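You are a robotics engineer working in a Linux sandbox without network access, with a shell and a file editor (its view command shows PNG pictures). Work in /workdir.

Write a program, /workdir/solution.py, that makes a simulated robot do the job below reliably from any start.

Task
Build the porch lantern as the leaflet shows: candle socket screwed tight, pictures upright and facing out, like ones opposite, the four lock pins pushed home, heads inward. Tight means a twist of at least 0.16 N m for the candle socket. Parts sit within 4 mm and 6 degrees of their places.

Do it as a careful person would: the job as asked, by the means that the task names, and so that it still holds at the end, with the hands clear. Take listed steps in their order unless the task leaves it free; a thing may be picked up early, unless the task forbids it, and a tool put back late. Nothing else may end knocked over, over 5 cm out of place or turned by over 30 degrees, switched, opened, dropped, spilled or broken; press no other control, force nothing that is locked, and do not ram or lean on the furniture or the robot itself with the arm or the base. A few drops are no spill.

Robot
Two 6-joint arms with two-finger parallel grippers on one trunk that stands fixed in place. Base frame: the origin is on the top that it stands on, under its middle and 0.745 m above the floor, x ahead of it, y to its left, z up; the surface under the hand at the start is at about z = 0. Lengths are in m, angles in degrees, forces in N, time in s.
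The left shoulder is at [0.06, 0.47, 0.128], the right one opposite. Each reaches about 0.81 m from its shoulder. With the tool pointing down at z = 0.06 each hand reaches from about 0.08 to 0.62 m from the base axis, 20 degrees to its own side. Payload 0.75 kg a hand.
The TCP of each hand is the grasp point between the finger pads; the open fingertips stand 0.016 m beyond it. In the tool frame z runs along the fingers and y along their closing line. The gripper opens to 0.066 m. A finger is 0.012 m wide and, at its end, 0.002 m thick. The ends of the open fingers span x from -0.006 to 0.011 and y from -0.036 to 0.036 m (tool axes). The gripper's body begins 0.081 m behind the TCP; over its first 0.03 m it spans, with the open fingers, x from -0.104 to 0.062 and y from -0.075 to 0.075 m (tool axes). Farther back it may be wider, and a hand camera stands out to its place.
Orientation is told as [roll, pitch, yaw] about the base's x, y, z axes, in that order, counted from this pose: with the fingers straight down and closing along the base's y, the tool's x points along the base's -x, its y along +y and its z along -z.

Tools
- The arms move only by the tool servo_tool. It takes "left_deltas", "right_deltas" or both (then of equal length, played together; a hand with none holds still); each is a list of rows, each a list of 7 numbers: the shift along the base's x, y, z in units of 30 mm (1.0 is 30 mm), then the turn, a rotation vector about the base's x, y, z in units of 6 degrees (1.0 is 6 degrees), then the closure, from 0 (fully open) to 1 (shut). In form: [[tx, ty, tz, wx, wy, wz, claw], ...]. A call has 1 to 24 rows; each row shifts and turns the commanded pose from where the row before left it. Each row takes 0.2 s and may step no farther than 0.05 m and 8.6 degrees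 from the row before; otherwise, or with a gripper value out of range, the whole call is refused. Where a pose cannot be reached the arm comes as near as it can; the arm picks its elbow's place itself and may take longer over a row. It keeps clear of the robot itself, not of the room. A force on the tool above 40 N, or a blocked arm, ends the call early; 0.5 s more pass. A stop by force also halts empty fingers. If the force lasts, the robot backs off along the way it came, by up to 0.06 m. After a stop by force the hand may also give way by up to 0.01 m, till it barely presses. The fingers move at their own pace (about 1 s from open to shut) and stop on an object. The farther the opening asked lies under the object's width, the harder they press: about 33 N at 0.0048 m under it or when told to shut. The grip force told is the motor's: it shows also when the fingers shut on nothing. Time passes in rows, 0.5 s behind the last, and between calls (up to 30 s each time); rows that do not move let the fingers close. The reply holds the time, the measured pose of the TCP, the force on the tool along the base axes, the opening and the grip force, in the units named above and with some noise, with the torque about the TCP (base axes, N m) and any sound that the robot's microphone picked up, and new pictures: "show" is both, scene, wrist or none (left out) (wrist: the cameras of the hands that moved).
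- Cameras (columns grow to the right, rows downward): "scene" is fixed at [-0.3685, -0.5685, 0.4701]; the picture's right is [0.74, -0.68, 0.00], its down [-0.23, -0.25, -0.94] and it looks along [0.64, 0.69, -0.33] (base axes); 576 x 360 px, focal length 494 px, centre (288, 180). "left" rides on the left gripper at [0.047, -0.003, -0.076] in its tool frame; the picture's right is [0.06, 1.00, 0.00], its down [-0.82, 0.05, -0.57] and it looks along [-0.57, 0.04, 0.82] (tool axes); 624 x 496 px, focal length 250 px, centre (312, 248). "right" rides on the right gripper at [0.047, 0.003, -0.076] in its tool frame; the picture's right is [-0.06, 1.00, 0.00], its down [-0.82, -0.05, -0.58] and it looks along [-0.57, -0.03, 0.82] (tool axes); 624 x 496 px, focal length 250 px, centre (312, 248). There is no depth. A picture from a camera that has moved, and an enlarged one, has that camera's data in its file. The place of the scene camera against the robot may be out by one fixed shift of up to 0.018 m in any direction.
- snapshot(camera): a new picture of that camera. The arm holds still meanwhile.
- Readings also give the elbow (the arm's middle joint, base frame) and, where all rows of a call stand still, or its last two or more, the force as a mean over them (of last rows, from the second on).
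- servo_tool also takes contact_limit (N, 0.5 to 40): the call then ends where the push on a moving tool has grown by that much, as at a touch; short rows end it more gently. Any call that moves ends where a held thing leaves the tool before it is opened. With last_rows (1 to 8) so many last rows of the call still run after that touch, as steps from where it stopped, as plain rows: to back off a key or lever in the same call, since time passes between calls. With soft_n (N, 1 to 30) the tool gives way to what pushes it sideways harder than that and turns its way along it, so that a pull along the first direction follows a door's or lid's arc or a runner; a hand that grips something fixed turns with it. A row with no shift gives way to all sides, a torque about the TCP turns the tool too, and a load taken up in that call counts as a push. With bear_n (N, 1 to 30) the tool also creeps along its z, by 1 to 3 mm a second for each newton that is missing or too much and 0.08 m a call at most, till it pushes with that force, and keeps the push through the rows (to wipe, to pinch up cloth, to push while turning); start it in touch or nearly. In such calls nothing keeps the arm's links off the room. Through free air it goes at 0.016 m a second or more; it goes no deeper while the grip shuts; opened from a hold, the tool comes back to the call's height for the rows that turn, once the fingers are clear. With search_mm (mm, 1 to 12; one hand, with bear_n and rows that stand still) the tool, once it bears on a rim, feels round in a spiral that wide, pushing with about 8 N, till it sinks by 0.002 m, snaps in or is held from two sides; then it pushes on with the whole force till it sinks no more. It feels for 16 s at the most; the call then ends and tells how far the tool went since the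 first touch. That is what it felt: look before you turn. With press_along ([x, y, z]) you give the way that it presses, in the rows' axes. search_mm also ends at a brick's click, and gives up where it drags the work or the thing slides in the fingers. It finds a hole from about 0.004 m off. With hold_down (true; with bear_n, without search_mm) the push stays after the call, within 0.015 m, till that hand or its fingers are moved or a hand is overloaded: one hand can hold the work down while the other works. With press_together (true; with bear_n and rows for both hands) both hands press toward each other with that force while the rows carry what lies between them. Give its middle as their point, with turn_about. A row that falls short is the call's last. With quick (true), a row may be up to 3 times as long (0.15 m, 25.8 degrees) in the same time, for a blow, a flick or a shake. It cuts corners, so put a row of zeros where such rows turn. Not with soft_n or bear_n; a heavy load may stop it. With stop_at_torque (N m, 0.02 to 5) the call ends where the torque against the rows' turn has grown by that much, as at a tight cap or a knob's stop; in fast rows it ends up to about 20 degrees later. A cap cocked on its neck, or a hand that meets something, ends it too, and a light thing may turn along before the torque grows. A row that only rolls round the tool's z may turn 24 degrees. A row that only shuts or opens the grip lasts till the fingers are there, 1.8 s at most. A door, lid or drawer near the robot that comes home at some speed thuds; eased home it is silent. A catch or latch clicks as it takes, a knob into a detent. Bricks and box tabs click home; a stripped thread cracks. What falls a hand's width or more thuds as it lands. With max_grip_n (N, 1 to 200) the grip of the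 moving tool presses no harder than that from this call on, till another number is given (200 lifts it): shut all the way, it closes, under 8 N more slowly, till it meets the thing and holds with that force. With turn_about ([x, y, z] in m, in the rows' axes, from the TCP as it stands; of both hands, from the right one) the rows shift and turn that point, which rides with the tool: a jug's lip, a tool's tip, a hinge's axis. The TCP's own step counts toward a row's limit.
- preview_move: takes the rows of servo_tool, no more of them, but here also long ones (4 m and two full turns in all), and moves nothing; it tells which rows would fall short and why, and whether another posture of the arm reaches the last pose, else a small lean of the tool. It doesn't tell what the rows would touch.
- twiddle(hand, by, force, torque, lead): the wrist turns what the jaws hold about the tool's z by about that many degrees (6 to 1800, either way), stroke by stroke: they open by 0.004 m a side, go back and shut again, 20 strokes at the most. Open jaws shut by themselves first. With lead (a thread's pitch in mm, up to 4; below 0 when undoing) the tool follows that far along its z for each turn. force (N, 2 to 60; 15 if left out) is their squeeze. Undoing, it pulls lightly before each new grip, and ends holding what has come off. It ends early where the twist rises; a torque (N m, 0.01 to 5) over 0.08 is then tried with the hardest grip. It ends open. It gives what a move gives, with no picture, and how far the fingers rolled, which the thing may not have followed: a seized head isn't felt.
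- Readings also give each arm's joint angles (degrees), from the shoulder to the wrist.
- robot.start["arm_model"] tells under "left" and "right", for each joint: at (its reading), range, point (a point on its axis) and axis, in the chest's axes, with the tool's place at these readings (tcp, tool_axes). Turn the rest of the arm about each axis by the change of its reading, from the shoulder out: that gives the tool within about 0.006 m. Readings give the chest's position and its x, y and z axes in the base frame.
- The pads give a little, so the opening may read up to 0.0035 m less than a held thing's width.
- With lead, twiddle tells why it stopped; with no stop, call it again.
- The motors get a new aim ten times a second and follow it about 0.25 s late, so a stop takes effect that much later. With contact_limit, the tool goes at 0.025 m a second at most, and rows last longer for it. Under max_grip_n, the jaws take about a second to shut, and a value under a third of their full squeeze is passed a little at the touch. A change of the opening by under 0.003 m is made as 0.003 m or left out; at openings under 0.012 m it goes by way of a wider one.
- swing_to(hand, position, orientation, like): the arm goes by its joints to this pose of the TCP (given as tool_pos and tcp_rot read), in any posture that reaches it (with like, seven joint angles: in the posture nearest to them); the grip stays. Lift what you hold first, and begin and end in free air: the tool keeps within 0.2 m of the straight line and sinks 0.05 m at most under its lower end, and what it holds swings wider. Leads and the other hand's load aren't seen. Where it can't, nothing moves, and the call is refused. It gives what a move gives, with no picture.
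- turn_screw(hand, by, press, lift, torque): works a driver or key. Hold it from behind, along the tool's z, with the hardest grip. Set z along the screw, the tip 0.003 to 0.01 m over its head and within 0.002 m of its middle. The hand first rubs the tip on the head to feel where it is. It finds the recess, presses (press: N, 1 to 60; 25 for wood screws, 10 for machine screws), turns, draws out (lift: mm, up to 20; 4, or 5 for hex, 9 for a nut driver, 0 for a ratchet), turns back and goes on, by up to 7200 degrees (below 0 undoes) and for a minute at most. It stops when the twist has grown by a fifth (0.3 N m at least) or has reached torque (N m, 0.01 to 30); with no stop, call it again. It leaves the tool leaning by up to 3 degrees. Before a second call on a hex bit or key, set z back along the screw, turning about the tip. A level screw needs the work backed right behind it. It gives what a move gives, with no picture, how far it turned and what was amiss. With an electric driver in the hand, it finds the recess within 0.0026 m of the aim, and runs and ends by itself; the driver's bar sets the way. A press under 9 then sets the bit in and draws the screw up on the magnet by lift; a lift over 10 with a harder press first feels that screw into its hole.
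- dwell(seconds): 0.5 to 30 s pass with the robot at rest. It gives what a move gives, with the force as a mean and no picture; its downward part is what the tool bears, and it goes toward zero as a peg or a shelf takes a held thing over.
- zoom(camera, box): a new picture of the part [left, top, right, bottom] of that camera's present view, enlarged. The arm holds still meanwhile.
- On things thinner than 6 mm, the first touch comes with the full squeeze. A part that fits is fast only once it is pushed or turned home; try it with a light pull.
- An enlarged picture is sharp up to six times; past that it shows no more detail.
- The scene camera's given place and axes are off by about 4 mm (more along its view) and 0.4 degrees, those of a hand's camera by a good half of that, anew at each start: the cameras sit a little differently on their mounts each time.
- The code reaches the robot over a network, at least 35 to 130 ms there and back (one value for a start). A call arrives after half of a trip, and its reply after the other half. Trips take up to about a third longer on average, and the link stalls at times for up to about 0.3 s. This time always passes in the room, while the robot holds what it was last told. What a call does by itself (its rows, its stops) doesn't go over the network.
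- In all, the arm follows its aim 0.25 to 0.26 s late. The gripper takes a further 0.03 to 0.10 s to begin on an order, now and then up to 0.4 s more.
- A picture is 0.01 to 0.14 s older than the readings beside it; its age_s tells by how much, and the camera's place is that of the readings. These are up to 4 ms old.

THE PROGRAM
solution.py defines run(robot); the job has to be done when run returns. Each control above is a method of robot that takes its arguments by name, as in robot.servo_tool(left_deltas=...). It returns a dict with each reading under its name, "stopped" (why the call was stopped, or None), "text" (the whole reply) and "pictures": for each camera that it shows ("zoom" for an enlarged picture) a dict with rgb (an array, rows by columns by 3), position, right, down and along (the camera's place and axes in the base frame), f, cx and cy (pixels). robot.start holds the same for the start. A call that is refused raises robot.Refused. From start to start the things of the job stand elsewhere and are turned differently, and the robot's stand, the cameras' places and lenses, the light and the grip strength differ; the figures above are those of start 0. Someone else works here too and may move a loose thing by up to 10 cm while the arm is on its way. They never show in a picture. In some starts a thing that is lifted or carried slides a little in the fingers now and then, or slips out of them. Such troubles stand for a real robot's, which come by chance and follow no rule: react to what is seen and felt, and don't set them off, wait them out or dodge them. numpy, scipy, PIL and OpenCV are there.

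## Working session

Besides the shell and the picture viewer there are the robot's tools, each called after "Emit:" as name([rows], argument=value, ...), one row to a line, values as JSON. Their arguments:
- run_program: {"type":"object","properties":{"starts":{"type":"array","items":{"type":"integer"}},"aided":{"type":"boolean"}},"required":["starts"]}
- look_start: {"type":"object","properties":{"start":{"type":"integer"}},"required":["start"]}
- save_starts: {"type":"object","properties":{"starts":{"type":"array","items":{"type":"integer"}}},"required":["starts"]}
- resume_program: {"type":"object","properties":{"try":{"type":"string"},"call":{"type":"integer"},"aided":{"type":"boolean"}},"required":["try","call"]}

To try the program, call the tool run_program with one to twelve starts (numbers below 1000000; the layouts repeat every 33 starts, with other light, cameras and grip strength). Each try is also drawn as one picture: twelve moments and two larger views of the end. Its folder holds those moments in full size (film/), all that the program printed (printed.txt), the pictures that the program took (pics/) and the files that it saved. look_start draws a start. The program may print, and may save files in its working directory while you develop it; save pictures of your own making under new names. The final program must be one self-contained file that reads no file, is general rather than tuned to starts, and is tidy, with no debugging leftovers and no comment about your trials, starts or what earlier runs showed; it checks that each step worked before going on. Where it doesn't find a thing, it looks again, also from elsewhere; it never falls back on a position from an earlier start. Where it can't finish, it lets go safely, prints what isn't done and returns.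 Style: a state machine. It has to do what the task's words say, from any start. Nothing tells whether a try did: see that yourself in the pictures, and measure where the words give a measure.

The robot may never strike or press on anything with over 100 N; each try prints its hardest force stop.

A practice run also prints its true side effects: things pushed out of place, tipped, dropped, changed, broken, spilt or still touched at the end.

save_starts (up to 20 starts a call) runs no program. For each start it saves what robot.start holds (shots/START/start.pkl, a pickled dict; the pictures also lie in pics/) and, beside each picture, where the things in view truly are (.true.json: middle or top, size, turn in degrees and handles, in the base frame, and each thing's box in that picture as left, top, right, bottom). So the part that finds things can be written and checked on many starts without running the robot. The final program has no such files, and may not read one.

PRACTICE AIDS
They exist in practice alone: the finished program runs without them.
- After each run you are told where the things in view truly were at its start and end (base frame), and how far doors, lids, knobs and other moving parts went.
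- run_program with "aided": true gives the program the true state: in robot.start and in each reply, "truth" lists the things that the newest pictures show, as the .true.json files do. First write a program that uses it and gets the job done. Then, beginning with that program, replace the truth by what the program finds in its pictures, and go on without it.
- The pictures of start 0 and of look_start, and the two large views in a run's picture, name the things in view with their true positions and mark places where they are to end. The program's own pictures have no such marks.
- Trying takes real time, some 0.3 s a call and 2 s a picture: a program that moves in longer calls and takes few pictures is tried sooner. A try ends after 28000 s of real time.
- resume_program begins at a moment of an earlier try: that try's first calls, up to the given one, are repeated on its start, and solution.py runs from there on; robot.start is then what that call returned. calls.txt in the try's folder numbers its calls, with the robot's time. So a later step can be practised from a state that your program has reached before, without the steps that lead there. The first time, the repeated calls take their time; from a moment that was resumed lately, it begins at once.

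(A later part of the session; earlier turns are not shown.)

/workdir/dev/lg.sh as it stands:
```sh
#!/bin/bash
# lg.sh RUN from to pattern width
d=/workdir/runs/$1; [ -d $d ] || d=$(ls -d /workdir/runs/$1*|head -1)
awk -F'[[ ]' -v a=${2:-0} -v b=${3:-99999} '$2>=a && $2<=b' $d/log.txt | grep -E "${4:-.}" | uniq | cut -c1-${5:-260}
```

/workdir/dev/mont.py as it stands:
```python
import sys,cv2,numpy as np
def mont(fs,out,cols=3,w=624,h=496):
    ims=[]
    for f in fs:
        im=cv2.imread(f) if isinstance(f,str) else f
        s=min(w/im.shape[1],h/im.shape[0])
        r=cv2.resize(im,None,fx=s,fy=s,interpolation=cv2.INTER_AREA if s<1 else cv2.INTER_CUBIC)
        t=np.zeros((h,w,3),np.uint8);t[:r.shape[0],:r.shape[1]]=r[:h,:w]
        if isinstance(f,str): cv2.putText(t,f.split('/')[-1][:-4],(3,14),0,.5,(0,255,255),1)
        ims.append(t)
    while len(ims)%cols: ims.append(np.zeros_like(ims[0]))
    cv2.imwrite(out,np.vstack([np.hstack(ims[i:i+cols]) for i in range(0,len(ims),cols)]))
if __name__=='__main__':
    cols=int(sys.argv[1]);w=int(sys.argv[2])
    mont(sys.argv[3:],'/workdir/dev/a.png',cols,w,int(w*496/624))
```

```bash
cd /workdir && cat src/i_grips.py
```

```text
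# ---------------------------------------------------------------- grips and seats

PINCH = np.array([2.5, 0, 10]) * MM
LOOSE, SPARE = 8 * MM, 14 * MM
GRIPPED = spread([1.5, 0.9, 1.5], [1, 1.5, 1])
SLIDING = spread([4, 1.2, 4], [2, 5, 2])
LEANS = (0, 8, 16, 24, 32, 40, 48, 56, -8, -16, -24, -32, -40)
SQUARE = (0, 90, 180, 270)
ROUND = tuple(range(0, 360, 30))


class Grip:
    """The tool's pose in a part's frame when the fingers pinch a point of it.

    A grip over a part's corners is wider by up to its `skew`, and only serves to bring the part elsewhere.
    """

    def __init__(self, point, heading, lean, width, cost=0.0, pinch=PINCH, skew=0):
        rotation = tool_rotation(heading * DEG, lean * DEG)
        self.pose = pose(np.array(point) * MM - rotation @ pinch, rotation)
        self.lean, self.width, self.skew = lean, width * MM, skew * MM
        self.loose, self.wide = (min(self.width + self.skew + spare, WIDEST) for spare in (LOOSE, SPARE))
        self.cost = cost + 0.6 * (lean / 60) ** 2 + 0.25 * (lean < 0)

    def suits(self, shape):
        points = apply(inverse(self.pose), shape.skin)
        return PALM.distance(points).min() > 6 * MM and all(
            FINGER.distance(apply(inverse(finger), points)).min() > MM
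            for finger in finger_poses(self.loose))


def low_point(lean, gap):
    """Height of the pinch at which the finger tips keep a gap over the ground."""
    return gap + 6 * (np.cos(lean * DEG) + abs(np.sin(lean * DEG)))


def all_grips():
    grips = {
        BASE: [Grip((0, 0, BASE_TOP + low_point(lean, 1.5)), heading, lean, 8) for heading in ROUND for lean in LEANS],
        SOCKET: [Grip((0, 0, 23), heading, lean, 42, pinch=PINCH * (0, 0, 1))
                 for heading in ROUND for lean in LEANS + (64, 72)],
        CANDLE: [Grip((0, 0, 41), heading, lean, 34) for heading in ROUND for lean in LEANS + (68, 80, 92)],
        POST: [Grip((0, 0, height), heading, lean, 22, cost) for heading in SQUARE for lean in LEANS + (64,)
               for height, cost in ((126, 0), (105, 0.1), (80, 0.2))],
        PANEL: [Grip((x, 0, PANEL_HEIGHT - 7), heading, lean, 5, abs(x) / 90) for heading in (0, 180)
                for lean in LEANS + (64, 72, 80, -48, -56) for x in (0, -17, 17, -34, 34)],
        FRAME: [Grip((0, 0, low_point(lean, 2.5)), heading, lean, 24) for heading in (0, 180) for lean in LEANS],
        PIN: [Grip((x, 0, low_point(lean, 3.5)), heading, lean, 12, cost) for heading in (0, 180)
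              for lean in LEANS for x, cost in ((-7.5, 0), (-10.5, 0.4))],
    }
    grips[POST] += [Grip(rot_z(heading * DEG) @ (-2, 0, height), heading, lean, 22, 0.3) for heading in SQUARE
                    for lean in (76, 90, 106) for height in (120, 80)]
    grips[PIN] += [Grip((-6.9, 0, low_point(lean, 7.5)), heading, lean, 14, 0.3)
                   for heading in (90, 270) for lean in LEANS]
    grips[PANEL] += [Grip((side * 47, 0, height), 90 + side * 90, lean, 5, 0.2) for side in (-1, 1)
                     for height in (130, 100, 65) for lean in (30, 45, 60, 75, 90)]
    grips[PIN] += [Grip((-6.9, 0, low_point(lean, 7.5)), heading + askew, lean, 12, 1.2, skew=7)
                   for heading in SQUARE for askew in (-28, 28) for lean in LEANS[::2]]
    return {shape: [grip for grip in found if grip.suits(shape)] for shape, found in grips.items()}


GRIPS = all_grips()


def take_in_hand(body, arm, grip):
    """Notes that the fingers hold a part; their pads centre and square it, but let it slide between them."""
    pads = grip.pose @ pose(PINCH)
    offset = difference(arm.pose() @ pose(PINCH), body.pose() @ pads) * (1, 0, 1, 0, 1, 0)
    axes = adjoint(pads)
    body.put(arm.tool, arm.pose() @ pose(PINCH) @ small_pose(offset) @ inverse(pads),
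             *(axes @ covariance @ axes.T for covariance in (GRIPPED, SLIDING)))
    arm.held, arm.grip, body.twins = body, grip, []


class Seat:
    """A place for a part: its pose on a parent, and the way in.

    The part first touches `depth` before it is home. Each pair holds a point of the part, a mate,
    and the point of the mate that the first one has to meet there.
    """

    def __init__(self, parent, local, depth=0, pairs=(), play=1.0, way=-UP, lead_in=0):
        self.parent, self.local, self.way, self.body = parent, local, np.array(way, float), None
        self.depth, self.play, self.lead_in = depth * MM, play * MM, lead_in * MM
        self.keys = np.array([key for key, _, _ in pairs], float).reshape(-1, 3) * MM
        self.mates = [mate for _, mate, _ in pairs]
        self.marks = np.array([mark for _, _, mark in pairs], float).reshape(-1, 3) * MM

    def home(self):
        return self.local if self.parent is None else self.parent.pose() @ self.local

    def targets(self):
        return np.array([apply(mate.pose(), mark) for mate, mark in zip(self.mates, self.marks)])

    def entry(self, gap):
        """The part's pose a gap before the first touch, in line with its mates as they stand."""
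        where = self.home() @ pose(-self.way * self.depth)
        if self.mates:
            targets = apply(inverse(where), self.targets())
            keys, spans = self.keys - self.keys.mean(0), targets - targets.mean(0)
            twist = rot_z(np.arctan2(np.cross(keys, spans)[:, 2].sum(), (keys * spans).sum() + 1e-9))
            where = where @ pose(targets.mean(0) - twist @ self.keys.mean(0), twist)
        return where @ pose(-self.way * gap)

    def waiting(self):
        """The part's pose while it is lined up, clear of everything."""
        if self.way[2]:
            return self.entry(self.lead_in + HOVER)
        return raised(self.entry(HOVER / 2), HOVER / 2)

    def path(self, gap):
        """Like `entry`, but past the first touch it leads over to the home pose."""
        if gap >= 0 or not self.depth:
            return self.entry(gap)
        return blend(self.entry(0), self.home(), -gap / self.depth)

    def across(self):
        return np.eye(3) - np.outer(self.way, self.way)

    def heading(self):
        return self.home()[:3, :3] @ self.way

    def shortfall(self, body):
        """How far a part still has to go along the way in."""
        return (self.home() - body.pose())[:3, 3] @ self.heading()

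    def depth_doubt(self, body):
        """The standard deviation of the shortfall."""
        return np.sqrt(self.way @ body.world.doubt(self.parent, body)[:3, :3] @ self.way)

    def doubt(self, body):
        """The standard deviation of the sideways miss where it is largest, as a vector along that miss."""
        worst = np.zeros(3)
        for key, mate in zip(self.keys, self.mates):
            rows = self.across() @ adjoint(pose(-key))[:3]
            values, axes = np.linalg.eigh(rows @ body.world.doubt(mate, body) @ rows.T)
            worst = max(worst, axes[:, -1] * np.sqrt(values[-1]), key=norm)
        return body.pose()[:3, :3] @ worst


def turned(angle, position):
    return pose(rotation=rot_z(angle * DEG)) @ pose(np.array(position) * MM)


def socket_seats(base):
    return [Seat(base, turned(yaw, (0, 0, BASE_TOP)), STUD_TOP - BASE_TOP,
                 [((0, 0, 0), base, (0, 0, STUD_TOP))], 0.8) for yaw in ROUND]


def candle_seats(socket):
    return [Seat(socket, turned(yaw, (0, 0, SOCKET_FLOOR)), SOCKET_HEIGHT - SOCKET_FLOOR,
                 [((0, 0, 0), socket, (0, 0, SOCKET_HEIGHT))], 1.2) for yaw in ROUND]


def post_seat(base, corner):
    return Seat(base, turned(90 * corner, (-PITCH, -PITCH, BASE_TOP)), POST_FOOT,
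                [((0, 0, -POST_FOOT), base, (*CORNERS[corner], BASE_TOP))], 1.0)


def panel_seat(base, posts, side):
    pairs = [((-PANEL_HALF_WIDTH, 0, 0), posts[side], (7, 0, POST_BODY)),
             ((PANEL_HALF_WIDTH, 0, 0), posts[(side + 1) % 4], (0, 7, POST_BODY))]
    return Seat(base, turned(90 * side, (0, -PITCH, BASE_TOP)), POST_BODY, pairs, 0.6,
                lead_in=POST_TOP - POST_BODY)


def frame_seat(base, posts, quarter):
    pairs = [((*corner, 0), posts[(index + quarter) % 4], (0, 0, POST_TOP))
             for index, corner in enumerate(CORNERS)]
    return Seat(base, turned(90 * quarter, (0, 0, BASE_TOP + POST_BODY)), POST_TOP - POST_BODY, pairs, 1.0)


def pin_seat(post):
    floor = POST_BODY + FRAME_THICKNESS
    return Seat(post, turned(180, (-6, 0, floor)), 26, [((26, 0, 3), post, (6, 0, floor + 3.6))], 0.7,
                (1, 0, 0))


# ---------------------------------------------------------------- choosing the way to move a part

HOVER = 16 * MM
STANDOFF = 25 * MM
SHORT_STOPS = {PANEL: np.arange(0, 60, 8) * MM, PIN: np.array([0, 12, 17]) * MM}
HAND_GAP = 25 * MM
RELAY_COST = 0.6
FAILURE_COST = 2.0
PINCHED = 25.8 * MM
EASY_REACH = 0.56
LONGEST_DRAG = 0.11
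FEWEST_GRIPS = 8


class Pinch(Grip):
    """A grip on the head of a started pin and on the far side of its tenon."""

    def __init__(self, heading, lean, out):
        super().__init__((out / MM / 2 - 0.9, 0, low_point(lean, 8.5)), heading, lean, (PINCHED + out) / MM)


class Move:
    """One arm's share in bringing a part on: its grip, and the seat where it lets go.

    The hand opens `short` before the part is home, or once the hand of the move `then` has it.
    """

    def __init__(self, body, arm, grip, seat=None, short=0.0, then=None):
        self.body, self.arm, self.grip, self.seat = body, arm, grip, seat
        self.short, self.then = short, then


def strain(arm, tools):
    """Cost of reaching a series of tool poses; infinite where one is out of reach."""
    tools = np.array(tools)
    least = arm.room(arm.joints_for(tools)).min(0)
    cost = 2 * np.maximum(0, 1 - least / (14 * DEG)) ** 2 + norm(tools[0][..., :3, 3] - arm.nominal[:3, 3], axis=-1)
    return np.where(least > 0.5 * DEG, cost, np.inf)[()]


def crowding(room, stations):
    """Cost of the narrowest gap round the hand at a series of tool poses, each with its opening."""
    least = FAR
    for tool, opening in stations:
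        least = min(least, room.clearance(room.arm.joints_for(tool), opening))
        if least < 2.5 * MM:
            return np.inf
    return max(0, 1 - least / (12 * MM))


def drawn_back(tool, distance=STANDOFF):
    return tool @ pose(-UP * distance)


def take_cost(room, grip, where, lift):
    """Cost of gripping a part at a pose and lifting it."""
    tool, opening = where @ grip.pose, grip.wide
    cost = strain(room.arm, [tool, drawn_back(tool), raised(tool, lift)])
    return cost + crowding(room, [(tool, opening), (drawn_back(tool), opening)]) if cost < np.inf else cost


def cheapest(options):
    return min(options, key=lambda option: option[0])


def nearest_arm(arms, point):
    return min(arms, key=lambda arm: norm(arm.nominal[:3, 3] - point))


def hand_gap(first, second):
    """The room between two hands on one part."""
    hands = [[(grip.pose @ finger, FINGER) for finger in finger_poses(grip.wide)] + [(grip.pose, PALM)]
             for grip in (first, second)]
    return min(shape.distance(apply(inverse(where) @ frame, other.skin)).min()
               for (where, shape), (frame, other) in itertools.product(*hands))


class Planner:
    """Finds the chain of grips that brings one of some like parts into one of some seats.

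    A hold is an arm with a grip. Tall parts change holds in the air, the others on the table.
    After failures, some noise on the costs makes the next try a different one.
    """

    def __init__(self, world, bodies, seats, noise=0.0):
        self.world, self.bodies, self.seats, self.shape = world, bodies, seats, bodies[0].shape
        self.holds, self.noise = list(itertools.product(world.arms, GRIPS[self.shape])), noise
        self.awkwardness = np.array([grip.cost for _, grip in self.holds]) + noise * RANDOM.random(len(self.holds))
        self.rooms = {(arm, body): Room(arm, [body, *world.arms], slack=7 * MM)
                      for arm in world.arms for body in bodies}
        self.in_air = self.shape in (POST, PANEL)
        self.shorts = SHORT_STOPS.get(self.shape, np.zeros(1))

    def leave_cost(self, arm, grip, seat, shorts, via):
        """Cost of moving a part from a pose into its seat, and how early the hand best lets go."""
        home, opening, best = seat.home(), grip.loose, (np.inf, 0.0)
        if seat.parent and (grip.skew or self.shape is SOCKET and grip.lean):
            return best
        effort = strain(arm, [via @ grip.pose, home @ grip.pose, drawn_back(home @ grip.pose)])
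        for short in shorts:
            cost, tool = effort + short / (30 * MM), home @ pose(-seat.way * short) @ grip.pose
            if cost < best[0]:
                cost += crowding(self.rooms[arm, self.bodies[0]], [
                    (tool, opening), (tool, grip.width), (drawn_back(tool), opening), (via @ grip.pose, opening)])
                best = min(best, (cost, short))
        return best

    def beginning(self, arm, grip):
        """The cheapest way to get a part into a hold: its cost and the part."""
        for holder in self.world.arms:
            if holder.held:
                return 0.0 if holder is arm and holder.grip is grip else np.inf, holder.held
        return cheapest((take_cost(self.rooms[arm, body], grip, body.pose(), body.sunk + HOVER)
                         + FAILURE_COST * body.failures[arm, grip], body) for body in self.bodies)

    def endings(self, seat):
        """For each hold the cost of going on into a seat, how early the hand lets go, and the seat."""
        shorts, waiting = self.shorts, seat.waiting()
        if self.shape is PIN and not (seat.parent and self.finish(seat, shorts[-1])):
            shorts = shorts[:1]
        return [(*self.leave_cost(arm, grip, seat, shorts, waiting), seat) for arm, grip in self.holds]

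    def finish(self, seat, out):
        """The best move for a part that stands some way out of its seat, or None."""
        out = max(out, 0)
        body, where, options = self.bodies[0], seat.home() @ pose(-seat.way * out), [(np.inf, None)]
        for (arm, grip), awkwardness in zip(self.holds, self.awkwardness):
            cost = take_cost(self.rooms[arm, body], grip, where, 0.0) + awkwardness \
                + FAILURE_COST * body.failures[arm, grip]
            if cost < cheapest(options)[0]:
                more, short = self.leave_cost(arm, grip, seat, self.shorts[self.shorts < max(out - LOOSE, MM)], where)
                options.append((cost + more, Move(body, arm, grip, seat, short)))
        for arm, heading, lean in itertools.product(self.world.arms, (90, 270), LEANS) if self.shape is PIN else ():
            grip = Pinch(heading, lean, out)
            cost = take_cost(self.rooms[arm, body], grip, where, 0.0) + grip.cost + self.noise * RANDOM.random()
            options.append((cost, Move(body, arm, grip, seat)))
        return cheapest(options)[1]

    def relay_places(self):
        """Poses of the part at which it can change holds."""
        if self.in_air:
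            turns = [rot_z(yaw * DEG) @ rot_y(tilt * DEG) for yaw in range(0, 360, 15) for tilt in (0, 25, -25, 50, -50)]
            return np.array([pose(spot - rotation @ self.shape.centre, rotation) for rotation in turns
                             for spot in lattice((0.18, 0.26, 0.34), (-0.12, 0, 0.12), (0.17, 0.24, 0.31))])
        spots = free_spots(self.rooms[self.world.arms[0], self.bodies[0]], self.shape.radius)
        return np.array([pose(spot, rot_z(yaw * DEG)) for spot in spots for yaw in ROUND]).reshape(-1, 4, 4)

    def relay_costs(self, places):
        """The cost of each hold at each place, and the least cost of changing from each hold to each."""
        reach = np.array([strain(arm, [places @ grip.pose, drawn_back(places @ grip.pose, 2 * STANDOFF)])
                          for arm, grip in self.holds], np.float32)
        reach += 0.3 * (1 - places[:, 2, 2])
        changes = np.array([(reach[:, row < np.inf] + row[row < np.inf]).min(1, initial=np.inf) for row in reach])
        if self.in_air:
            sides = np.array([arm.side for arm, _ in self.holds])
            changes[sides[:, None] == sides] = np.inf
            for point, least in (((0, 0, 0.01), 0.055), ((0, 0, -0.12), 0.2)):
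                points = np.array([apply(grip.pose, point) for _, grip in self.holds])
                changes[norm(points[:, None] - points, axis=2) < least] = np.inf
        return reach, changes / 2 + RELAY_COST

    def relay_fits(self, body, where, giving, taking):
        """Whether both holds have room at a place."""
        if not self.in_air:
            return sum(take_cost(self.rooms[arm, body], grip, where, HOVER) for arm, grip in (giving, taking)) < 3.5
        (giver, first), (taker, second) = giving, taking
        joints = giver.joints_for(where @ first.pose)
        if self.rooms[giver, body].clearance(joints, first.width, (self.shape, inverse(first.pose))) < 22 * MM:
            return False
        room = Room(taker, [body, *self.world.arms], giver.solids(joints, first.width))
        return all(room.clearance(taker.joints_for(drawn_back(where @ second.pose, back)),
                                  second.wide) > 18 * MM for back in (0, 2 * STANDOFF))

    def relay_place(self, body, places, reach, first, second):
        """A place with room for the change between two holds, or None."""
        giving, taking = self.holds[first], self.holds[second]
        if self.in_air and hand_gap(giving[1], taking[1]) < HAND_GAP:
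            return None
        costs = reach[first] + reach[second]
        ranked = np.argsort(costs)[:min((costs < np.inf).sum(), 150)]
        tried = np.unique((np.linspace(0, 1, 14) ** 2 * (len(ranked) - 1)).astype(int))
        return next((place for place in places[ranked[tried]] if self.relay_fits(body, place, giving, taking)), None)

    def relayed_chain(self, costs, starts):
        """The cheapest chain whose changes of hold all have a place: its holds, its cost and those places."""
        places, found = self.relay_places(), {}
        reach, changes = self.relay_costs(places)
        costs = costs.copy()
        costs[2:, 2:] = changes + self.awkwardness
        for _ in range(600):
            chain, cost = cheapest_chain(costs)
            holds = [node - 2 for node in chain[1:-1]]
            for pair in zip(holds, holds[1:]):
                if pair not in found:
                    found[pair] = self.relay_place(starts[holds[0]][1], places, reach, *pair)
                if found[pair] is None:
                    costs[pair[0] + 2, pair[1] + 2] = np.inf
                    break
            else:
                return cost, holds, found
        return np.inf, [], found

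    def best(self):
        """The cost of the best chain, and its first move; None if there is none."""
        starts = [self.beginning(*hold) for hold in self.holds]
        ends = [cheapest(options) for options in zip(*map(self.endings, self.seats))]
        costs = np.full((len(self.holds) + 2,) * 2, np.inf)
        costs[0, 2:] = [start[0] for start in starts] + self.awkwardness
        costs[2:, 1] = [end[0] for end in ends]
        chain, cost = cheapest_chain(costs)
        holds, places = [node - 2 for node in chain[1:-1]], {}
        if cost > costs[0].min() + costs[:, 1].min() + RELAY_COST + 0.4:
            cost, holds, places = cheapest([(cost, holds, places), self.relayed_chain(costs, starts)])
        if not holds:
            return cost, None
        body, (_, short, seat) = starts[holds[0]][1], ends[holds[0]]
        if len(holds) == 1:
            return cost, Move(body, *self.holds[holds[0]], seat, short)
        then = Move(body, *self.holds[holds[1]]) if self.in_air else None
        return cost, Move(body, *self.holds[holds[0]], Seat(None, places[holds[0], holds[1]]), then=then)


def free_spots(room, radius):
    """Places on the table with room for a thing of some size."""
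    low = room.cloud[room.cloud[:, 2] < 0.2, :2]
    return [spot for spot in lattice(np.arange(0.12, 0.5, 0.04), np.arange(-0.28, 0.5, 0.04), [0])
            if norm(low - spot[:2], axis=1).min() > radius + 0.03]


def set_down(arm):
    """Lowers what a hand holds to a free place on the table, as nearly upright as may be."""
    body, room = arm.held, Room(arm)
    spots = sorted(free_spots(room, min(body.shape.radius, 0.06)), key=lambda spot: norm(spot - body.middle()))
    for tilt, spot, yaw in itertools.product((0, 45, -45, 90, -90), spots, ROUND):
        rotation = rot_z(yaw * DEG) @ rot_x(tilt * DEG)
        height = HOVER - (body.shape.corners @ rotation[2]).min()
        joints = arm.joints_for(pose(spot + UP * height, rotation) @ inverse(body.local))
        if arm.room(joints) > 5 * DEG and room.clearance(joints, load=(body.shape, body.local)) > TRAVEL_MARGIN:
            travel(arm, joints)
            arm.shift(-UP * (body.corners()[:, 2].min() + MM))
            return
    raise StepFailed(f'there is no place to set the {body.name} down')


def building_place(world, base, movable):
    """The pose, near the base's own, at which the arms reach all its corners; small things may have to make way."""
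    shoulders = np.array([arm.nominal[:2, 3] for arm in world.arms])
    solids = world.solids([base, *world.arms])
    clouds = [apply(where, shape.skin) for where, shape, _ in solids]
    small = np.array([owner in movable for _, _, owner in solids])

    def gaps(shift):
        back = inverse(pose(shift) @ base.pose())
        return np.array([LANTERN.distance(apply(back, cloud)).min() for cloud in clouds])

    def farness(shift):
        corners = apply(pose(shift) @ base.pose(), rectangle(PITCH, PITCH, 0) * MM)[:, None, :2]
        reaches = norm(corners - shoulders, axis=2)
        return max(reaches.min(1).max(), EASY_REACH) + 0.4 * max(reaches[:, 0].max() - EASY_REACH - 0.04, 0) \
            + 0.15 * norm(shift)
    heights = np.array([cloud[:, 2].max() for cloud in clouds])
    needed = np.minimum(gaps(np.zeros(3)) - 2 * MM, np.clip(heights / 3, 18 * MM, 60 * MM))
    best = (farness(np.zeros(3)) - 20 * MM, np.zeros(3))
    for shift in lattice(*[np.arange(-LONGEST_DRAG, LONGEST_DRAG, 0.01)] * 2, [0]):
        if 0.02 < norm(shift) < LONGEST_DRAG and farness(shift) < best[0]:
            barring = (gaps(shift) < needed) | (np.min([gaps(shift * k / 4) for k in (1, 2, 3)], 0) < 12 * MM)
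            if not barring[~small].any():
                best = cheapest([best, (farness(shift) + 12 * MM * barring.sum(), shift)])
    return pose(best[1]) @ base.pose()


def plan_clearing(world, body, future, used_up):
    """A move that takes a small part from where future solids would hit it or shut it in; else None."""
    rooms = [Room(arm, [body, *used_up, *world.arms], future, 7 * MM) for arm in world.arms]

    def gap(where):
        return min(shape.distance(apply(inverse(frame) @ where, body.shape.skin)).min() for frame, shape in future)

    def suits(where, count):
        costs = (take_cost(room, grip, where, HOVER) for room in rooms for grip in GRIPS[body.shape])
        return gap(where) > 10 * MM and len(list(itertools.islice(filter(np.isfinite, costs), count))) == count
    if gap(body.pose()) > 0.15 or suits(body.pose(), FEWEST_GRIPS):
        return None
    spots = free_spots(Room(world.arms[0], [body, *world.arms]), body.shape.radius + 0.02)
    spots.sort(key=lambda spot: abs(norm(spot - nearest_arm(world.arms, body.middle()).nominal[:3, 3]) - 0.42)
               - min(gap(pose(spot)), 0.14))
    places = (pose(spot, rot_z(yaw * DEG)) for spot in spots for yaw in (0, 60, 120, 180, 240, 300))
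    roomy = (place for place in places if suits(place, 2 * FEWEST_GRIPS))
    seats = [Seat(None, place) for place in itertools.islice(roomy, 6)]
    return Planner(world, [body], seats).best()[1] if seats else None


def plan_move(world, bodies, seats, noise):
    """The next move for some like parts; far seats come first, since filled near ones bar the way."""
    groups = [seats]
    if bodies[0].shape in (POST, PIN):
        arm = nearest_arm(world.arms, np.mean([seat.home()[:3, 3] for seat in seats], 0) + bodies[0].middle())
        groups = [[seat] for seat in sorted(seats, key=lambda seat: -norm((seat.home() - arm.nominal)[:3, 3]))]
    moves = (Planner(world, bodies, group, noise).best()[1] for group in groups)
    return next(filter(None, moves), None)
```

```bash
cd /workdir && P="^\S+ \S+ \S+ (==|FAILED|PLAN|MOVE|SEATED| adv| grip| doubt|STOP)"; dev/lg.sh 039_start338 1722 1803 "$P|\] o33[0-9]" 420 | grep -v "== " ; echo; dev/lg.sh 039_start362 1455 1530 "$P|\] o30[3-9]" 420| grep -v "== "
```

```text
[1722 p321 2700s] SEATED pin2 [-0.6 -0.3  0.   0.6 -1.3 -1.8] dd 0.22 fast True base [325.7  82.6] -3.3
[1722 p321 2700s] PLAN 2.4 pin3 left grip62 lean-24 [-7.  6. 24.] -> [269. 140. 186.] short17 3s
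[1722 p321 2700s] MOVE pin3 left grip62 lean-24 [-7.  6. 24.] -> [269. 140. 186.] short17
[1723 p321 2706s]  grip l 28.0 -> 27.5 0.0 shift [ 1.4 -0.6  0.5]
[1738 p323 2725s]  adv l left -0.4 (lat|left|F) 0.4|23.3|6 0.7|20.2|5 0.3|16.9|5 0.6|13.2|5 0.2|9.9|5 0.4|5.8|4 0.3|3.1|5 0.5|-0.4|5 rot [-0.2  0.  -0.4] w 27.5
[1739 p323 2726s]  grip l 0.0 -> 12.8 33.2 shift [-0.4 -0.1 -0.1]
[1744 p324 2730s]  adv l left 0.5 (lat|left|F) 3.2|14.2|7 3.7|9.2|7 1.1|4.9|8 1.1|0.5|8 rot [0.3 0.5 0.2] w 12.8
[1750 p326 2748s]  doubt 1.56 miss [[-2.4, -8.1, 4.0]] inhand [ 0.   1.1  0.5  1.3 -0.   0. ]
[1752 p328 2748s]  doubt 1.65 miss [[-1.9, -8.0, 4.3]] inhand [ 0.   0.5  1.1  0.9 -0.   0.1]
[1753 p329 2748s]  doubt 1.65 miss [[-1.9, -8.0, 4.3]] inhand [ 0.   0.5  1.1  0.9 -0.   0.1]
[1757 p330 2761s] o330 right z3.8 Gbase 235 0.82 s1.1 0.5|post0 54 0.93 s0.9 0.5|pin3 52 0.80 s1.7 1.9|frame 172 0.82 s1.1 0.3
[1757 p330 2761s]  doubt 0.43 miss [[-1.0, -8.1, 5.5]] inhand [-1.5  0.4  2.1  1.1  0.9 -0.3]
[1758 p331 2761s] o331 right z4.1 Gbase 218 0.81 s0.5 0.1|post0 61 0.93 s0.7 0.1|pin3 59 0.75 s0.4 0.1|frame 149 0.82 s0.6 0.1
[1758 p331 2761s]  doubt 0.35 miss [[-0.9, -8.2, 5.6]] inhand [-1.6  0.4  2.2  1.1  0.9 -0.5]
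[1765 p331 2769s]  adv l left 0.6 (lat|left|F) 0.6|5.7|4 0.5|6.0|1 0.8|6.5|4 0.3|5.8|2 0.4|4.3|5 0.3|2.7|5 0.5|0.6|5 rot [-0.3 -0.1 -0.2] w 12.8
[1766 p332 2769s] o332 left z2.1 Gbase 340 0.72 s1.4 0.3|pin3 22 0.80 s0.2 0.0|frame 127 0.81 s1.2 0.2|panel2 24 0.78 s0.1 0.0|candle 49 0.66 s1.3 0.2|socket 101 0.82 s0.6 0.1
[1766 p332 2769s]  doubt 0.33 miss [[-1.7, -9.4, 0.3]] inhand [-1.7  0.4  2.3  1.   0.9 -0.4]
[1767 p333 2769s] o333 left z2.1 Gbase 328 0.77 s0.5 0.1|pin3 22 0.84 s0.1 0.0|frame 143 0.81 s0.8 0.1|panel2 24 0.87 s0.2 0.0|postholder 76 0.48 s1.4 0.5|candle 45 0.69 s0.7 0.1|socket 100 0.81 s0.3 0.0
[1767 p333 2769s]  doubt 0.32 miss [[-1.8, -9.4, 0.1]] inhand [-1.7  0.4  2.2  0.9  0.9 -0.5]
[1782 p333 2787s]  adv l left 0.4 (lat|left|F) 0.4|15.3|-1 0.4|15.2|9 0.6|13.8|10 0.6|13.0|8 0.7|11.0|11 0.9|9.6|11 0.8|8.5|12 0.7|7.9|6 1.0|7.5|11 1.0|6.2|11 1.1|3.8|12 1.2|2.9|12 1.9|1.7|16 1.8|0.9|13 1.9|0.4|17 rot [-0.5  0.  -0.6] w 12.8
[1782 p333 2787s]  doubt 0.37 miss [[-1.1, 6.7, 1.0]] inhand [-1.7  0.4  2.2  0.9  0.9 -0.5]
[1783 p333 2788s]  adv l left 0.6 (lat|left|F) 2.3|0.6|17 rot [-0.8 -0.1 -0.8] w 12.8
[1785 p333 2790s]  grip l 22.0 -> 22.1 0.1 shift [0.2 1.8 0.2]
[1791 p333 2796s]  adv l left 0.6 (lat|left|F) 0.9|21.3|4 1.1|18.3|2 0.7|14.0|6 0.3|8.3|6 1.0|2.3|6 0.1|0.6|6 rot [ 0.  -0.1  0.5] w 21.8
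[1792 p334 2796s] o334 left z2.6 Gbase 555 0.59 s3.1 0.7|pin3 76 0.71 s5.1 8.7|frame 200 0.51 s1.4 1.0|post0 26 0.15 s0.7 BAD 0.2|panel2 24 0.64 s1.9 0.8|postholder 35 0.82 s1.0 0.4|candle 64 0.24 s2.6 BAD 0.6|socket 137 0.24 s1.9 BAD 0.5
[1792 p334 2796s] FAILED verify the pin is not in its seat
[1794 p334 2800s] PLAN 2.6 pin3 left grip66 lean8 [-7. -1. 25.] -> [265. 141. 186.] short17 4s
[1794 p334 2800s] MOVE pin3 left grip66 lean8 [-7. -1. 25.] -> [265. 141. 186.] short17
[1798 p334 2813s]  grip l 28.0 -> 27.8 0.1 shift [-0.9  0.3 -0.4]
[1802 p335 2823s] o335 left z3.3 Gbase 1208 0.30 s3.9 BAD 1.5|Gbase 1265 0.58 s3.0 4.0|Gbase 1265 0.58 s1.5 4.0 JUMP|pin3 130 0.27 s2.2 BAD 0.8|frame 299 0.79 s1.1 0.2|post0 136 0.73 s2.8 0.4|post1 30 0.81 s0.1 0.0|post3 32 0.53 s0.4 0.1|panel0 366 0.72 s1.6 0.2|postholder 89 0.51 s1.1 0.6|postholder 89 0.64 s0.7 0.7|postholder 89 0.66 s0.4 0.7 JUMP|candle 14 0.86 s0.3 0.0
[1803 p336 2823s] o336 left z1.8 Gbase 1061 0.61 s2.3 0.3|base 104 0.62 s1.0 0.1|pin3 71 0.23 s2.6 BAD 0.9|frame 282 0.83 s2.5 0.4|post0 83 0.68 s2.0 0.2|post1 16 0.65 s0.3 0.0|post3 87 0.81 s0.8 0.1|panel0 207 0.58 s2.0 0.2|postholder 178 0.69 s2.2 0.2|candle 10 0.80 s0.6 0.1|pin0 20 0.76 s1.1 0.3
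[1803 p336 2823s] FAILED approach the pin is not where it was

[1467 p298 2275s]  adv l left 0.5 (lat|left|F) 0.4|22.0|4 0.7|18.6|5 1.4|14.3|5 0.1|11.2|5 0.2|8.3|5 0.7|4.7|6 0.9|0.5|4 rot [ 0.2 -0.2  0.4] w 27.7
[1468 p298 2276s]  grip l 0.0 -> 13.0 33.4 shift [ 0.1  0.3 -0.9]
[1473 p299 2281s]  adv l left 0.9 (lat|left|F) 3.4|15.3|8 2.9|11.9|8 0.9|6.9|8 0.3|0.9|6 rot [-0.1  0.4 -0.2] w 13.0
[1479 p301 2296s]  doubt 1.16 miss [[5.4, 6.4, 3.3]] inhand [ 0.4  0.9 -0.4 -1.4  0.4 -0.7]
[1481 p303 2296s] o303 scene z6.0 Gbase 739 0.83 s1.4 0.2|post1 76 0.79 s0.4 0.1|pin3 11 0.84 s1.3 1.1|frame 308 0.92 s1.3 0.1|post0 73 0.93 s0.8 0.2|post2 38 0.86 s1.4 0.4|panel0 242 0.86 s0.8 0.1
[1481 p303 2296s]  doubt 0.56 miss [[5.1, 6.8, 4.3]] inhand [ 0.5  0.3  0.1 -1.7  0.2 -0.7]
[1482 p304 2296s] o304 scene z6.0 Gbase 762 0.85 s0.6 0.1|post1 89 0.82 s0.6 0.1|pin3 12 0.77 s0.2 0.0|frame 302 0.91 s0.6 0.0|post0 59 0.94 s0.5 0.1|post2 26 0.82 s0.9 0.2|panel0 269 0.83 s0.7 0.1
[1482 p304 2296s]  doubt 0.50 miss [[5.0, 6.8, 4.3]] inhand [ 0.5  0.3  0.1 -1.6  0.2 -0.7]
[1485 p305 2305s] o305 right z3.5 Gbase 737 0.79 s1.7 0.8|post1 104 0.91 s0.8 0.4|pin3 33 0.76 s1.4 0.4|frame 381 0.86 s0.6 0.1|post2 19 0.67 s1.0 0.4|post3 101 0.68 s1.3 0.4|panel0 50 0.62 s0.8 0.2|panel1 20 0.75 s0.2 0.0
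[1485 p305 2305s]  doubt 0.29 miss [[4.8, 6.0, 4.4]] inhand [ 0.4  0.5 -0.  -1.7  0.8 -0.2]
[1486 p306 2305s] o306 right z3.0 Gbase 979 0.79 s0.9 0.2|post1 116 0.90 s0.4 0.1|pin3 27 0.74 s0.9 0.1|frame 415 0.84 s0.4 0.0|post2 13 0.80 s0.5 0.1|post3 127 0.72 s1.2 0.2|panel0 194 0.82 s0.6 0.1|panel1 57 0.62 s0.4 0.1
[1486 p306 2305s]  doubt 0.24 miss [[4.9, 6.0, 4.3]] inhand [ 0.4  0.5 -0.1 -1.7  1.  -0.1]
[1488 p306 2309s]  adv l left -0.2 (lat|left|F) 2.5|1.0|6 3.2|-0.2|11 rot [ 0.2 -0.   0.3] w 13.0
[1489 p307 2309s] o307 left z2.1 Gbase 251 0.71 s5.3 1.2|Gbase 251 0.79 s1.4 1.7 JUMP|post1 42 0.73 s0.4 0.1|pin3 25 0.71 s0.2 0.0|frame 186 0.83 s0.5 0.1
[1489 p307 2309s]  doubt 0.34 miss [[5.1, 3.5, -0.7]] inhand [ 0.4  0.5 -0.1 -1.8  0.9 -0.1]
[1490 p308 2309s] o308 left z2.1 Gbase 293 0.77 s1.4 0.2|post1 54 0.78 s0.8 0.1|pin3 25 0.49 s0.2 BAD 0.0|frame 212 0.78 s1.1 0.2|panelholder 29 0.68 s0.3 0.1|panelholder 30 0.84 s0.7 1.0 JUMP
[1490 p308 2309s]  doubt 0.33 miss [[5.3, 3.6, -0.7]] inhand [ 0.4  0.5 -0.1 -1.8  0.9 -0.1]
[1509 p308 2330s]  adv l left 0.6 (lat|left|F) 0.2|12.7|-1 0.3|12.6|0 0.3|12.3|-1 0.3|12.3|0 0.4|11.7|1 0.5|11.2|1 0.3|10.2|2 0.3|9.0|2 0.2|7.7|2 0.3|6.2|3 0.3|4.4|2 0.4|3.5|2 0.3|1.4|1 0.3|1.2|2 0.3|1.1|1 0.3|1.0|3 0.3|0.9|2 0.5|0.7|2 0.6|0.6|3 rot [ 0.  -0.2  0.9] w 13.0
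[1509 p308 2330s]  doubt 0.38 miss [[-4.6, -4.5, 0.4]] inhand [ 0.4  0.5 -0.1 -1.8  0.9 -0.1]
[1515 p308 2335s]  adv l left 1.0 (lat|left|F) 0.6|2.3|4 0.6|2.1|4 0.5|1.8|5 0.6|1.6|6 0.5|1.3|6 0.9|1.0|7 rot [ 0.4 -0.4  1.7] w 13.0
[1517 p308 2338s]  grip l 22.0 -> 22.0 0.0 shift [ 0.6 -0.6 -0.4]
[1524 p308 2344s]  adv l left -0.9 (lat|left|F) 1.4|26.2|4 4.2|24.6|4 1.0|14.4|2 0.8|13.7|5 0.9|8.2|6 0.9|2.0|5 1.0|-0.9|4 rot [ 0.2  0.3 -0. ] w 22.0
[1525 p309 2344s] o309 left z2.6 Gbase 409 0.59 s1.8 2.2|pin3 104 0.77 s3.1 5.1|frame 195 0.92 s1.2 1.1|panelholder 68 0.86 s0.3 0.2|post1 53 0.73 s1.0 0.2
[1525 p309 2344s] FAILED verify the pin is not in its seat
[1527 p309 2348s] PLAN 6.0 pin3 right grip40 lean56 [-1. -0. 19.] -> [160. 160.   0.] short0 2s
[1527 p309 2348s] MOVE pin3 right grip40 lean56 [-1. -0. 19.] -> [160. 160.   0.] short0
```

```bash
cd /workdir && python dev/mont.py 3 640 runs/039_start338/o333.jpg runs/039_start338/o334.jpg runs/039_start338/o335.jpg runs/039_start362/o306.jpg runs/039_start362/o308.jpg runs/039_start362/o309.jpg; P="^\S+ \S+ \S+ (==|FAILED|PLAN|MOVE|SEATED| adv| grip|STOP)"; dev/lg.sh 039_start338 1803 1880 "MOVE|base \[" 900 | sed -E 's/base \[.*(pin3[^;]*)/\1/' ; dev/lg.sh 039_start362 1527 1640 "MOVE|FAILED" 200;  dev/lg.sh 039_start341 1203 1252 "$P" 300 | grep -v "=="; dev/lg.sh 039_start353 1328 1382 "$P" 300 | grep -v "=="; dev/lg.sh 039_start338 1486 1544 "$P" 300 | grep -v "=="
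```

```text
[1815 p338 2863s] MOVE pin3 left grip68 lean24 [-7.  2. 26.] -> [268. 141. 186.] short17
[1879 p350 2946s] SEATED pin3 [-17.6   0.3  -0.2   0.7   0.5  -0.2] dd 0.35 fast False base [325.3  82.7] -3.3
[1879 p350 2946s] MOVE pin3 left grip lean16 [ 8. -0. 26.] -> [268. 141. 186.] short0
[1527 p309 2348s] MOVE pin3 right grip40 lean56 [-1. -0. 19.] -> [160. 160.   0.] short0
[1573 p314 2411s] MOVE pin3 left grip55 lean24 [-7. -2. 26.] -> [458.  14. 186.] short17
[1639 p326 2498s] MOVE pin3 left grip lean24 [ 7. -2. 27.] -> [458.  14. 186.] short0
[1203 p213 1761s] SEATED pin1 [-17.3   0.1   0.   -0.3  -0.6   0.9] dd 0.76 fast False base [366.2  84.3] 17.2
[1203 p213 1761s] MOVE pin1 left grip lean24 [ 8. -2. 27.] -> [440.  51. 186.] short0
[1204 p213 1764s]  grip l 57.1 -> 57.0 0.0 shift [ 0.7 -0.3  0.8]
[1212 p214 1776s]  adv l left -1.7 (lat|left|F) 5.0|15.8|5 5.3|4.6|5 0.9|1.2|0 0.3|1.3|2 0.8|-1.7|3 rot [ 0.4  0.2 -0.1] w 57.0
[1213 p214 1778s]  grip l 45.1 -> 45.0 0.0 shift [-0.1  0.4  0.3]
[1215 p214 1782s]  grip l 0.0 -> 0.0 23.7 shift [ 0.1 -0.  -0.2]
[1216 p214 1784s]  grip l 14.0 -> 14.1 0.1 shift [ 0.   0.  -0.1]
[1222 p214 1790s]  adv l left -2.3 (lat|left|F) 1.7|20.3|5 0.8|13.7|5 0.5|8.0|6 0.8|1.5|5 1.3|2.7|4 0.6|-2.3|4 rot [-0.2  0.   0.2] w 14.1
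[1223 p215 1790s] SEATED pin1 [-9.9 -0.2  0.3  0.7  0.   0.7] dd 0.25 fast False base [366.5  84.4] 17.1
[1223 p215 1790s] FAILED verify the pin stands 10 mm out
[1225 p215 1792s] MOVE pin1 left grip lean32 [ 4. -3. 27.] -> [440.  51. 186.] short0
[1226 p215 1794s]  grip l 49.7 -> 50.1 0.1 shift [ 0.1 -0.9 -3.8]
[1241 p217 1810s]  adv l left 0.5 (lat|left|F) 0.9|24.3|1 1.6|21.7|3 0.5|17.8|3 0.1|15.2|-1 1.2|11.8|3 0.8|5.9|2 0.9|5.5|-1 0.5|0.5|0 rot [ 0. -0. -0.] w 50.1
[1242 p217 1811s]  grip l 37.7 -> 38.1 0.2 shift [ 0.1  0.4 -1.1]
[1244 p217 1815s]  grip l 0.0 -> 0.0 23.2 shift [-0.6 -2.2  1.9]
[1245 p217 1816s]  grip l 14.0 -> 14.1 0.1 shift [-0.1  1.  -0.4]
[1251 p217 1822s]  adv l left 0.1 (lat|left|F) 2.2|21.0|3 2.0|16.1|4 1.0|9.5|4 1.3|3.0|4 0.6|1.4|4 1.0|0.1|1 rot [ 0.2 -0.1  0. ] w 14.1
[1252 p218 1822s] SEATED pin1 [-2.2 -0.3  0.1  0.9 -0.2 -1.1] dd 0.25 fast True base [366.3  84.6] 17.2
[1252 p218 1822s] PLAN 2.4 pin2 left grip54 lean16 [-7. -0. 25.] -> [332.  12. 186.] short17 3s
[1252 p218 1822s] MOVE pin2 left grip54 lean16 [-7. -0. 25.] -> [332.  12. 186.] short17
[1328 p231 2054s] SEATED pin2 [-12.   -0.3   0.1   0.7  -0.1   0.8] dd 0.77 fast False base [355.5 130.1] 13.3
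[1328 p231 2054s] MOVE pin2 left grip lean16 [ 5. -0. 26.] -> [427.  91. 186.] short0
[1329 p231 2058s]  grip l 51.8 -> 51.8 0.1 shift [0.3 1.7 0.8]
[1344 p233 2078s]  adv l left 0.6 (lat|left|F) 1.7|21.0|5 0.6|18.3|4 0.5|13.6|4 0.7|9.8|3 0.4|7.6|4 0.7|4.7|3 0.4|0.6|2 rot [ 0.2 -0.3 -0.2] w 51.8
[1345 p233 2079s]  grip l 39.8 -> 39.7 0.1 shift [-0.3 -0.2  0.1]
[1347 p233 2084s]  grip l 0.0 -> 0.0 25.8 shift [-0.  -0.3  0.2]
[1348 p233 2085s]  grip l 14.0 -> 13.8 0.1 shift [ 0.5 -0.4 -0.2]
[1352 p233 2089s]  adv l left 1.2 (lat|left|F) 0.5|19.5|5 0.5|12.7|5 0.7|6.9|4 0.7|1.2|6 rot [0.  0.1 0.5] w 14.0
[1353 p234 2089s] SEATED pin2 [-5.3 -0.4  0.   0.5 -0.6  0.8] dd 0.26 fast False base [355.4 130. ] 13.3
[1353 p234 2089s] FAILED verify the pin stands 5 mm out
[1355 p234 2092s] MOVE pin2 left grip lean32 [ 2. -3. 27.] -> [427.  91. 186.] short0
[1356 p234 2094s]  grip l 45.1 -> 45.1 0.0 shift [ 0.7 -1.1  0.4]
[1370 p236 2110s]  adv l left 0.9 (lat|left|F) 1.5|25.0|4 1.5|20.7|3 0.5|18.0|4 0.2|14.3|4 0.3|11.1|4 0.9|7.5|4 0.1|4.2|3 0.2|0.9|5 rot [-0.2  0.   0. ] w 45.1
[1371 p236 2112s]  grip l 33.1 -> 32.9 0.0 shift [ 0.4  0.2 -0.8]
[1373 p236 2120s]  grip l 0.0 -> 24.8 32.8 shift [-0.  -0.4 -0. ]
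[1374 p236 2121s]  grip l 38.8 -> 38.9 0.0 shift [ 0.2 -0.4 -0.1]
[1381 p236 2128s]  adv l left 0.6 (lat|left|F) 1.4|23.0|3 0.8|17.0|3 0.7|11.0|3 1.7|8.2|3 1.2|5.3|5 2.8|2.7|5 1.5|0.6|5 rot [0.6 0.4 0.1] w 38.9
[1382 p237 2128s] SEATED pin2 [-0.3 -0.1  0.1 -0.6 -1.  -0.4] dd 0.23 fast True base [355.4 129.9] 13.3
[1382 p237 2128s] PLAN 2.0 pin3 left grip28 lean8 [-9.  0. 21.] -> [317.  59. 186.] short12 4s
[1382 p237 2128s] MOVE pin3 left grip28 lean8 [-9.  0. 21.] -> [317.  59. 186.] short12
[1486 p285 2334s] SEATED pin1 [-18.   -0.    0.   -0.7  -0.3   0.3] dd 0.38 fast False base [325.8  82.7] -3.2
[1486 p285 2334s] MOVE pin1 left grip lean24 [ 8. -2. 27.] -> [383.  25. 186.] short0
[1489 p285 2343s]  grip l 57.8 -> 57.9 0.0 shift [-0.   0.   0.5]
[1504 p287 2359s]  adv l left 0.3 (lat|left|F) 0.8|22.6|-1 1.6|19.5|-1 0.6|16.0|1 1.3|14.6|2 0.8|9.9|3 0.2|7.3|1 0.9|3.2|2 0.7|0.3|2 rot [-0.2 -0.4 -0.4] w 57.9
[1505 p287 2360s]  grip l 45.8 -> 45.8 0.1 shift [-0.4  1.   0.1]
[1507 p287 2365s]  grip l 0.0 -> 0.0 22.4 shift [-0.9 -1.8  1. ]
[1508 p287 2367s]  grip l 14.0 -> 13.8 0.0 shift [ 0.6 -0.1 -0.2]
[1513 p287 2372s]  adv l left 0.5 (lat|left|F) 1.5|22.9|3 1.1|17.6|4 0.5|10.6|4 0.5|3.2|4 1.2|0.5|4 rot [-0.   0.1  0.5] w 14.1
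[1514 p288 2372s] SEATED pin1 [-6.4 -0.3  0.1  0.6 -0.3  0.2] dd 0.25 fast False base [326.6  81.9] -3.6
[1514 p288 2372s] FAILED verify the pin stands 6 mm out
[1516 p288 2375s] MOVE pin1 left grip lean32 [ 2. -3. 27.] -> [383.  24. 186.] short0
[1517 p288 2377s]  grip l 46.2 -> 46.1 0.1 shift [ 0.3 -0.1  0.3]
[1532 p290 2393s]  adv l left -1.6 (lat|left|F) 1.4|23.8|4 0.4|20.5|2 1.2|17.9|3 0.8|15.2|3 0.8|11.3|4 0.7|8.1|4 0.4|4.5|3 0.1|1.5|3 0.6|-1.6|3 rot [-0.  -0.1 -0.1] w 46.1
[1533 p290 2394s]  grip l 34.2 -> 33.9 0.0 shift [ 0.4 -0.3 -1.9]
[1535 p290 2402s]  grip l 0.0 -> 25.0 32.8 shift [-0.2 -1.3  0.3]
[1536 p290 2404s]  grip l 39.0 -> 38.7 0.2 shift [ 0.3 -0.2 -0. ]
[1543 p290 2411s]  adv l left -0.6 (lat|left|F) 1.4|24.3|1 2.4|20.5|3 0.8|14.2|3 1.8|13.5|5 2.6|10.4|6 1.0|4.2|5 0.2|-0.6|4 rot [0.2 0.2 0.3] w 39.0
[1544 p291 2411s] SEATED pin1 [-0.7  0.9  1.3 -0.8 -0.9 -1.1] dd 0.29 fast True base [326.7  81.9] -3.5
[1544 p291 2411s] PLAN 2.4 pin0 left grip0 lean0 [-5.  0. 20.] -> [269.  25. 186.] short12 4s
[1544 p291 2411s] MOVE pin0 left grip0 lean0 [-5.  0. 20.] -> [269.  25. 186.] short12
```

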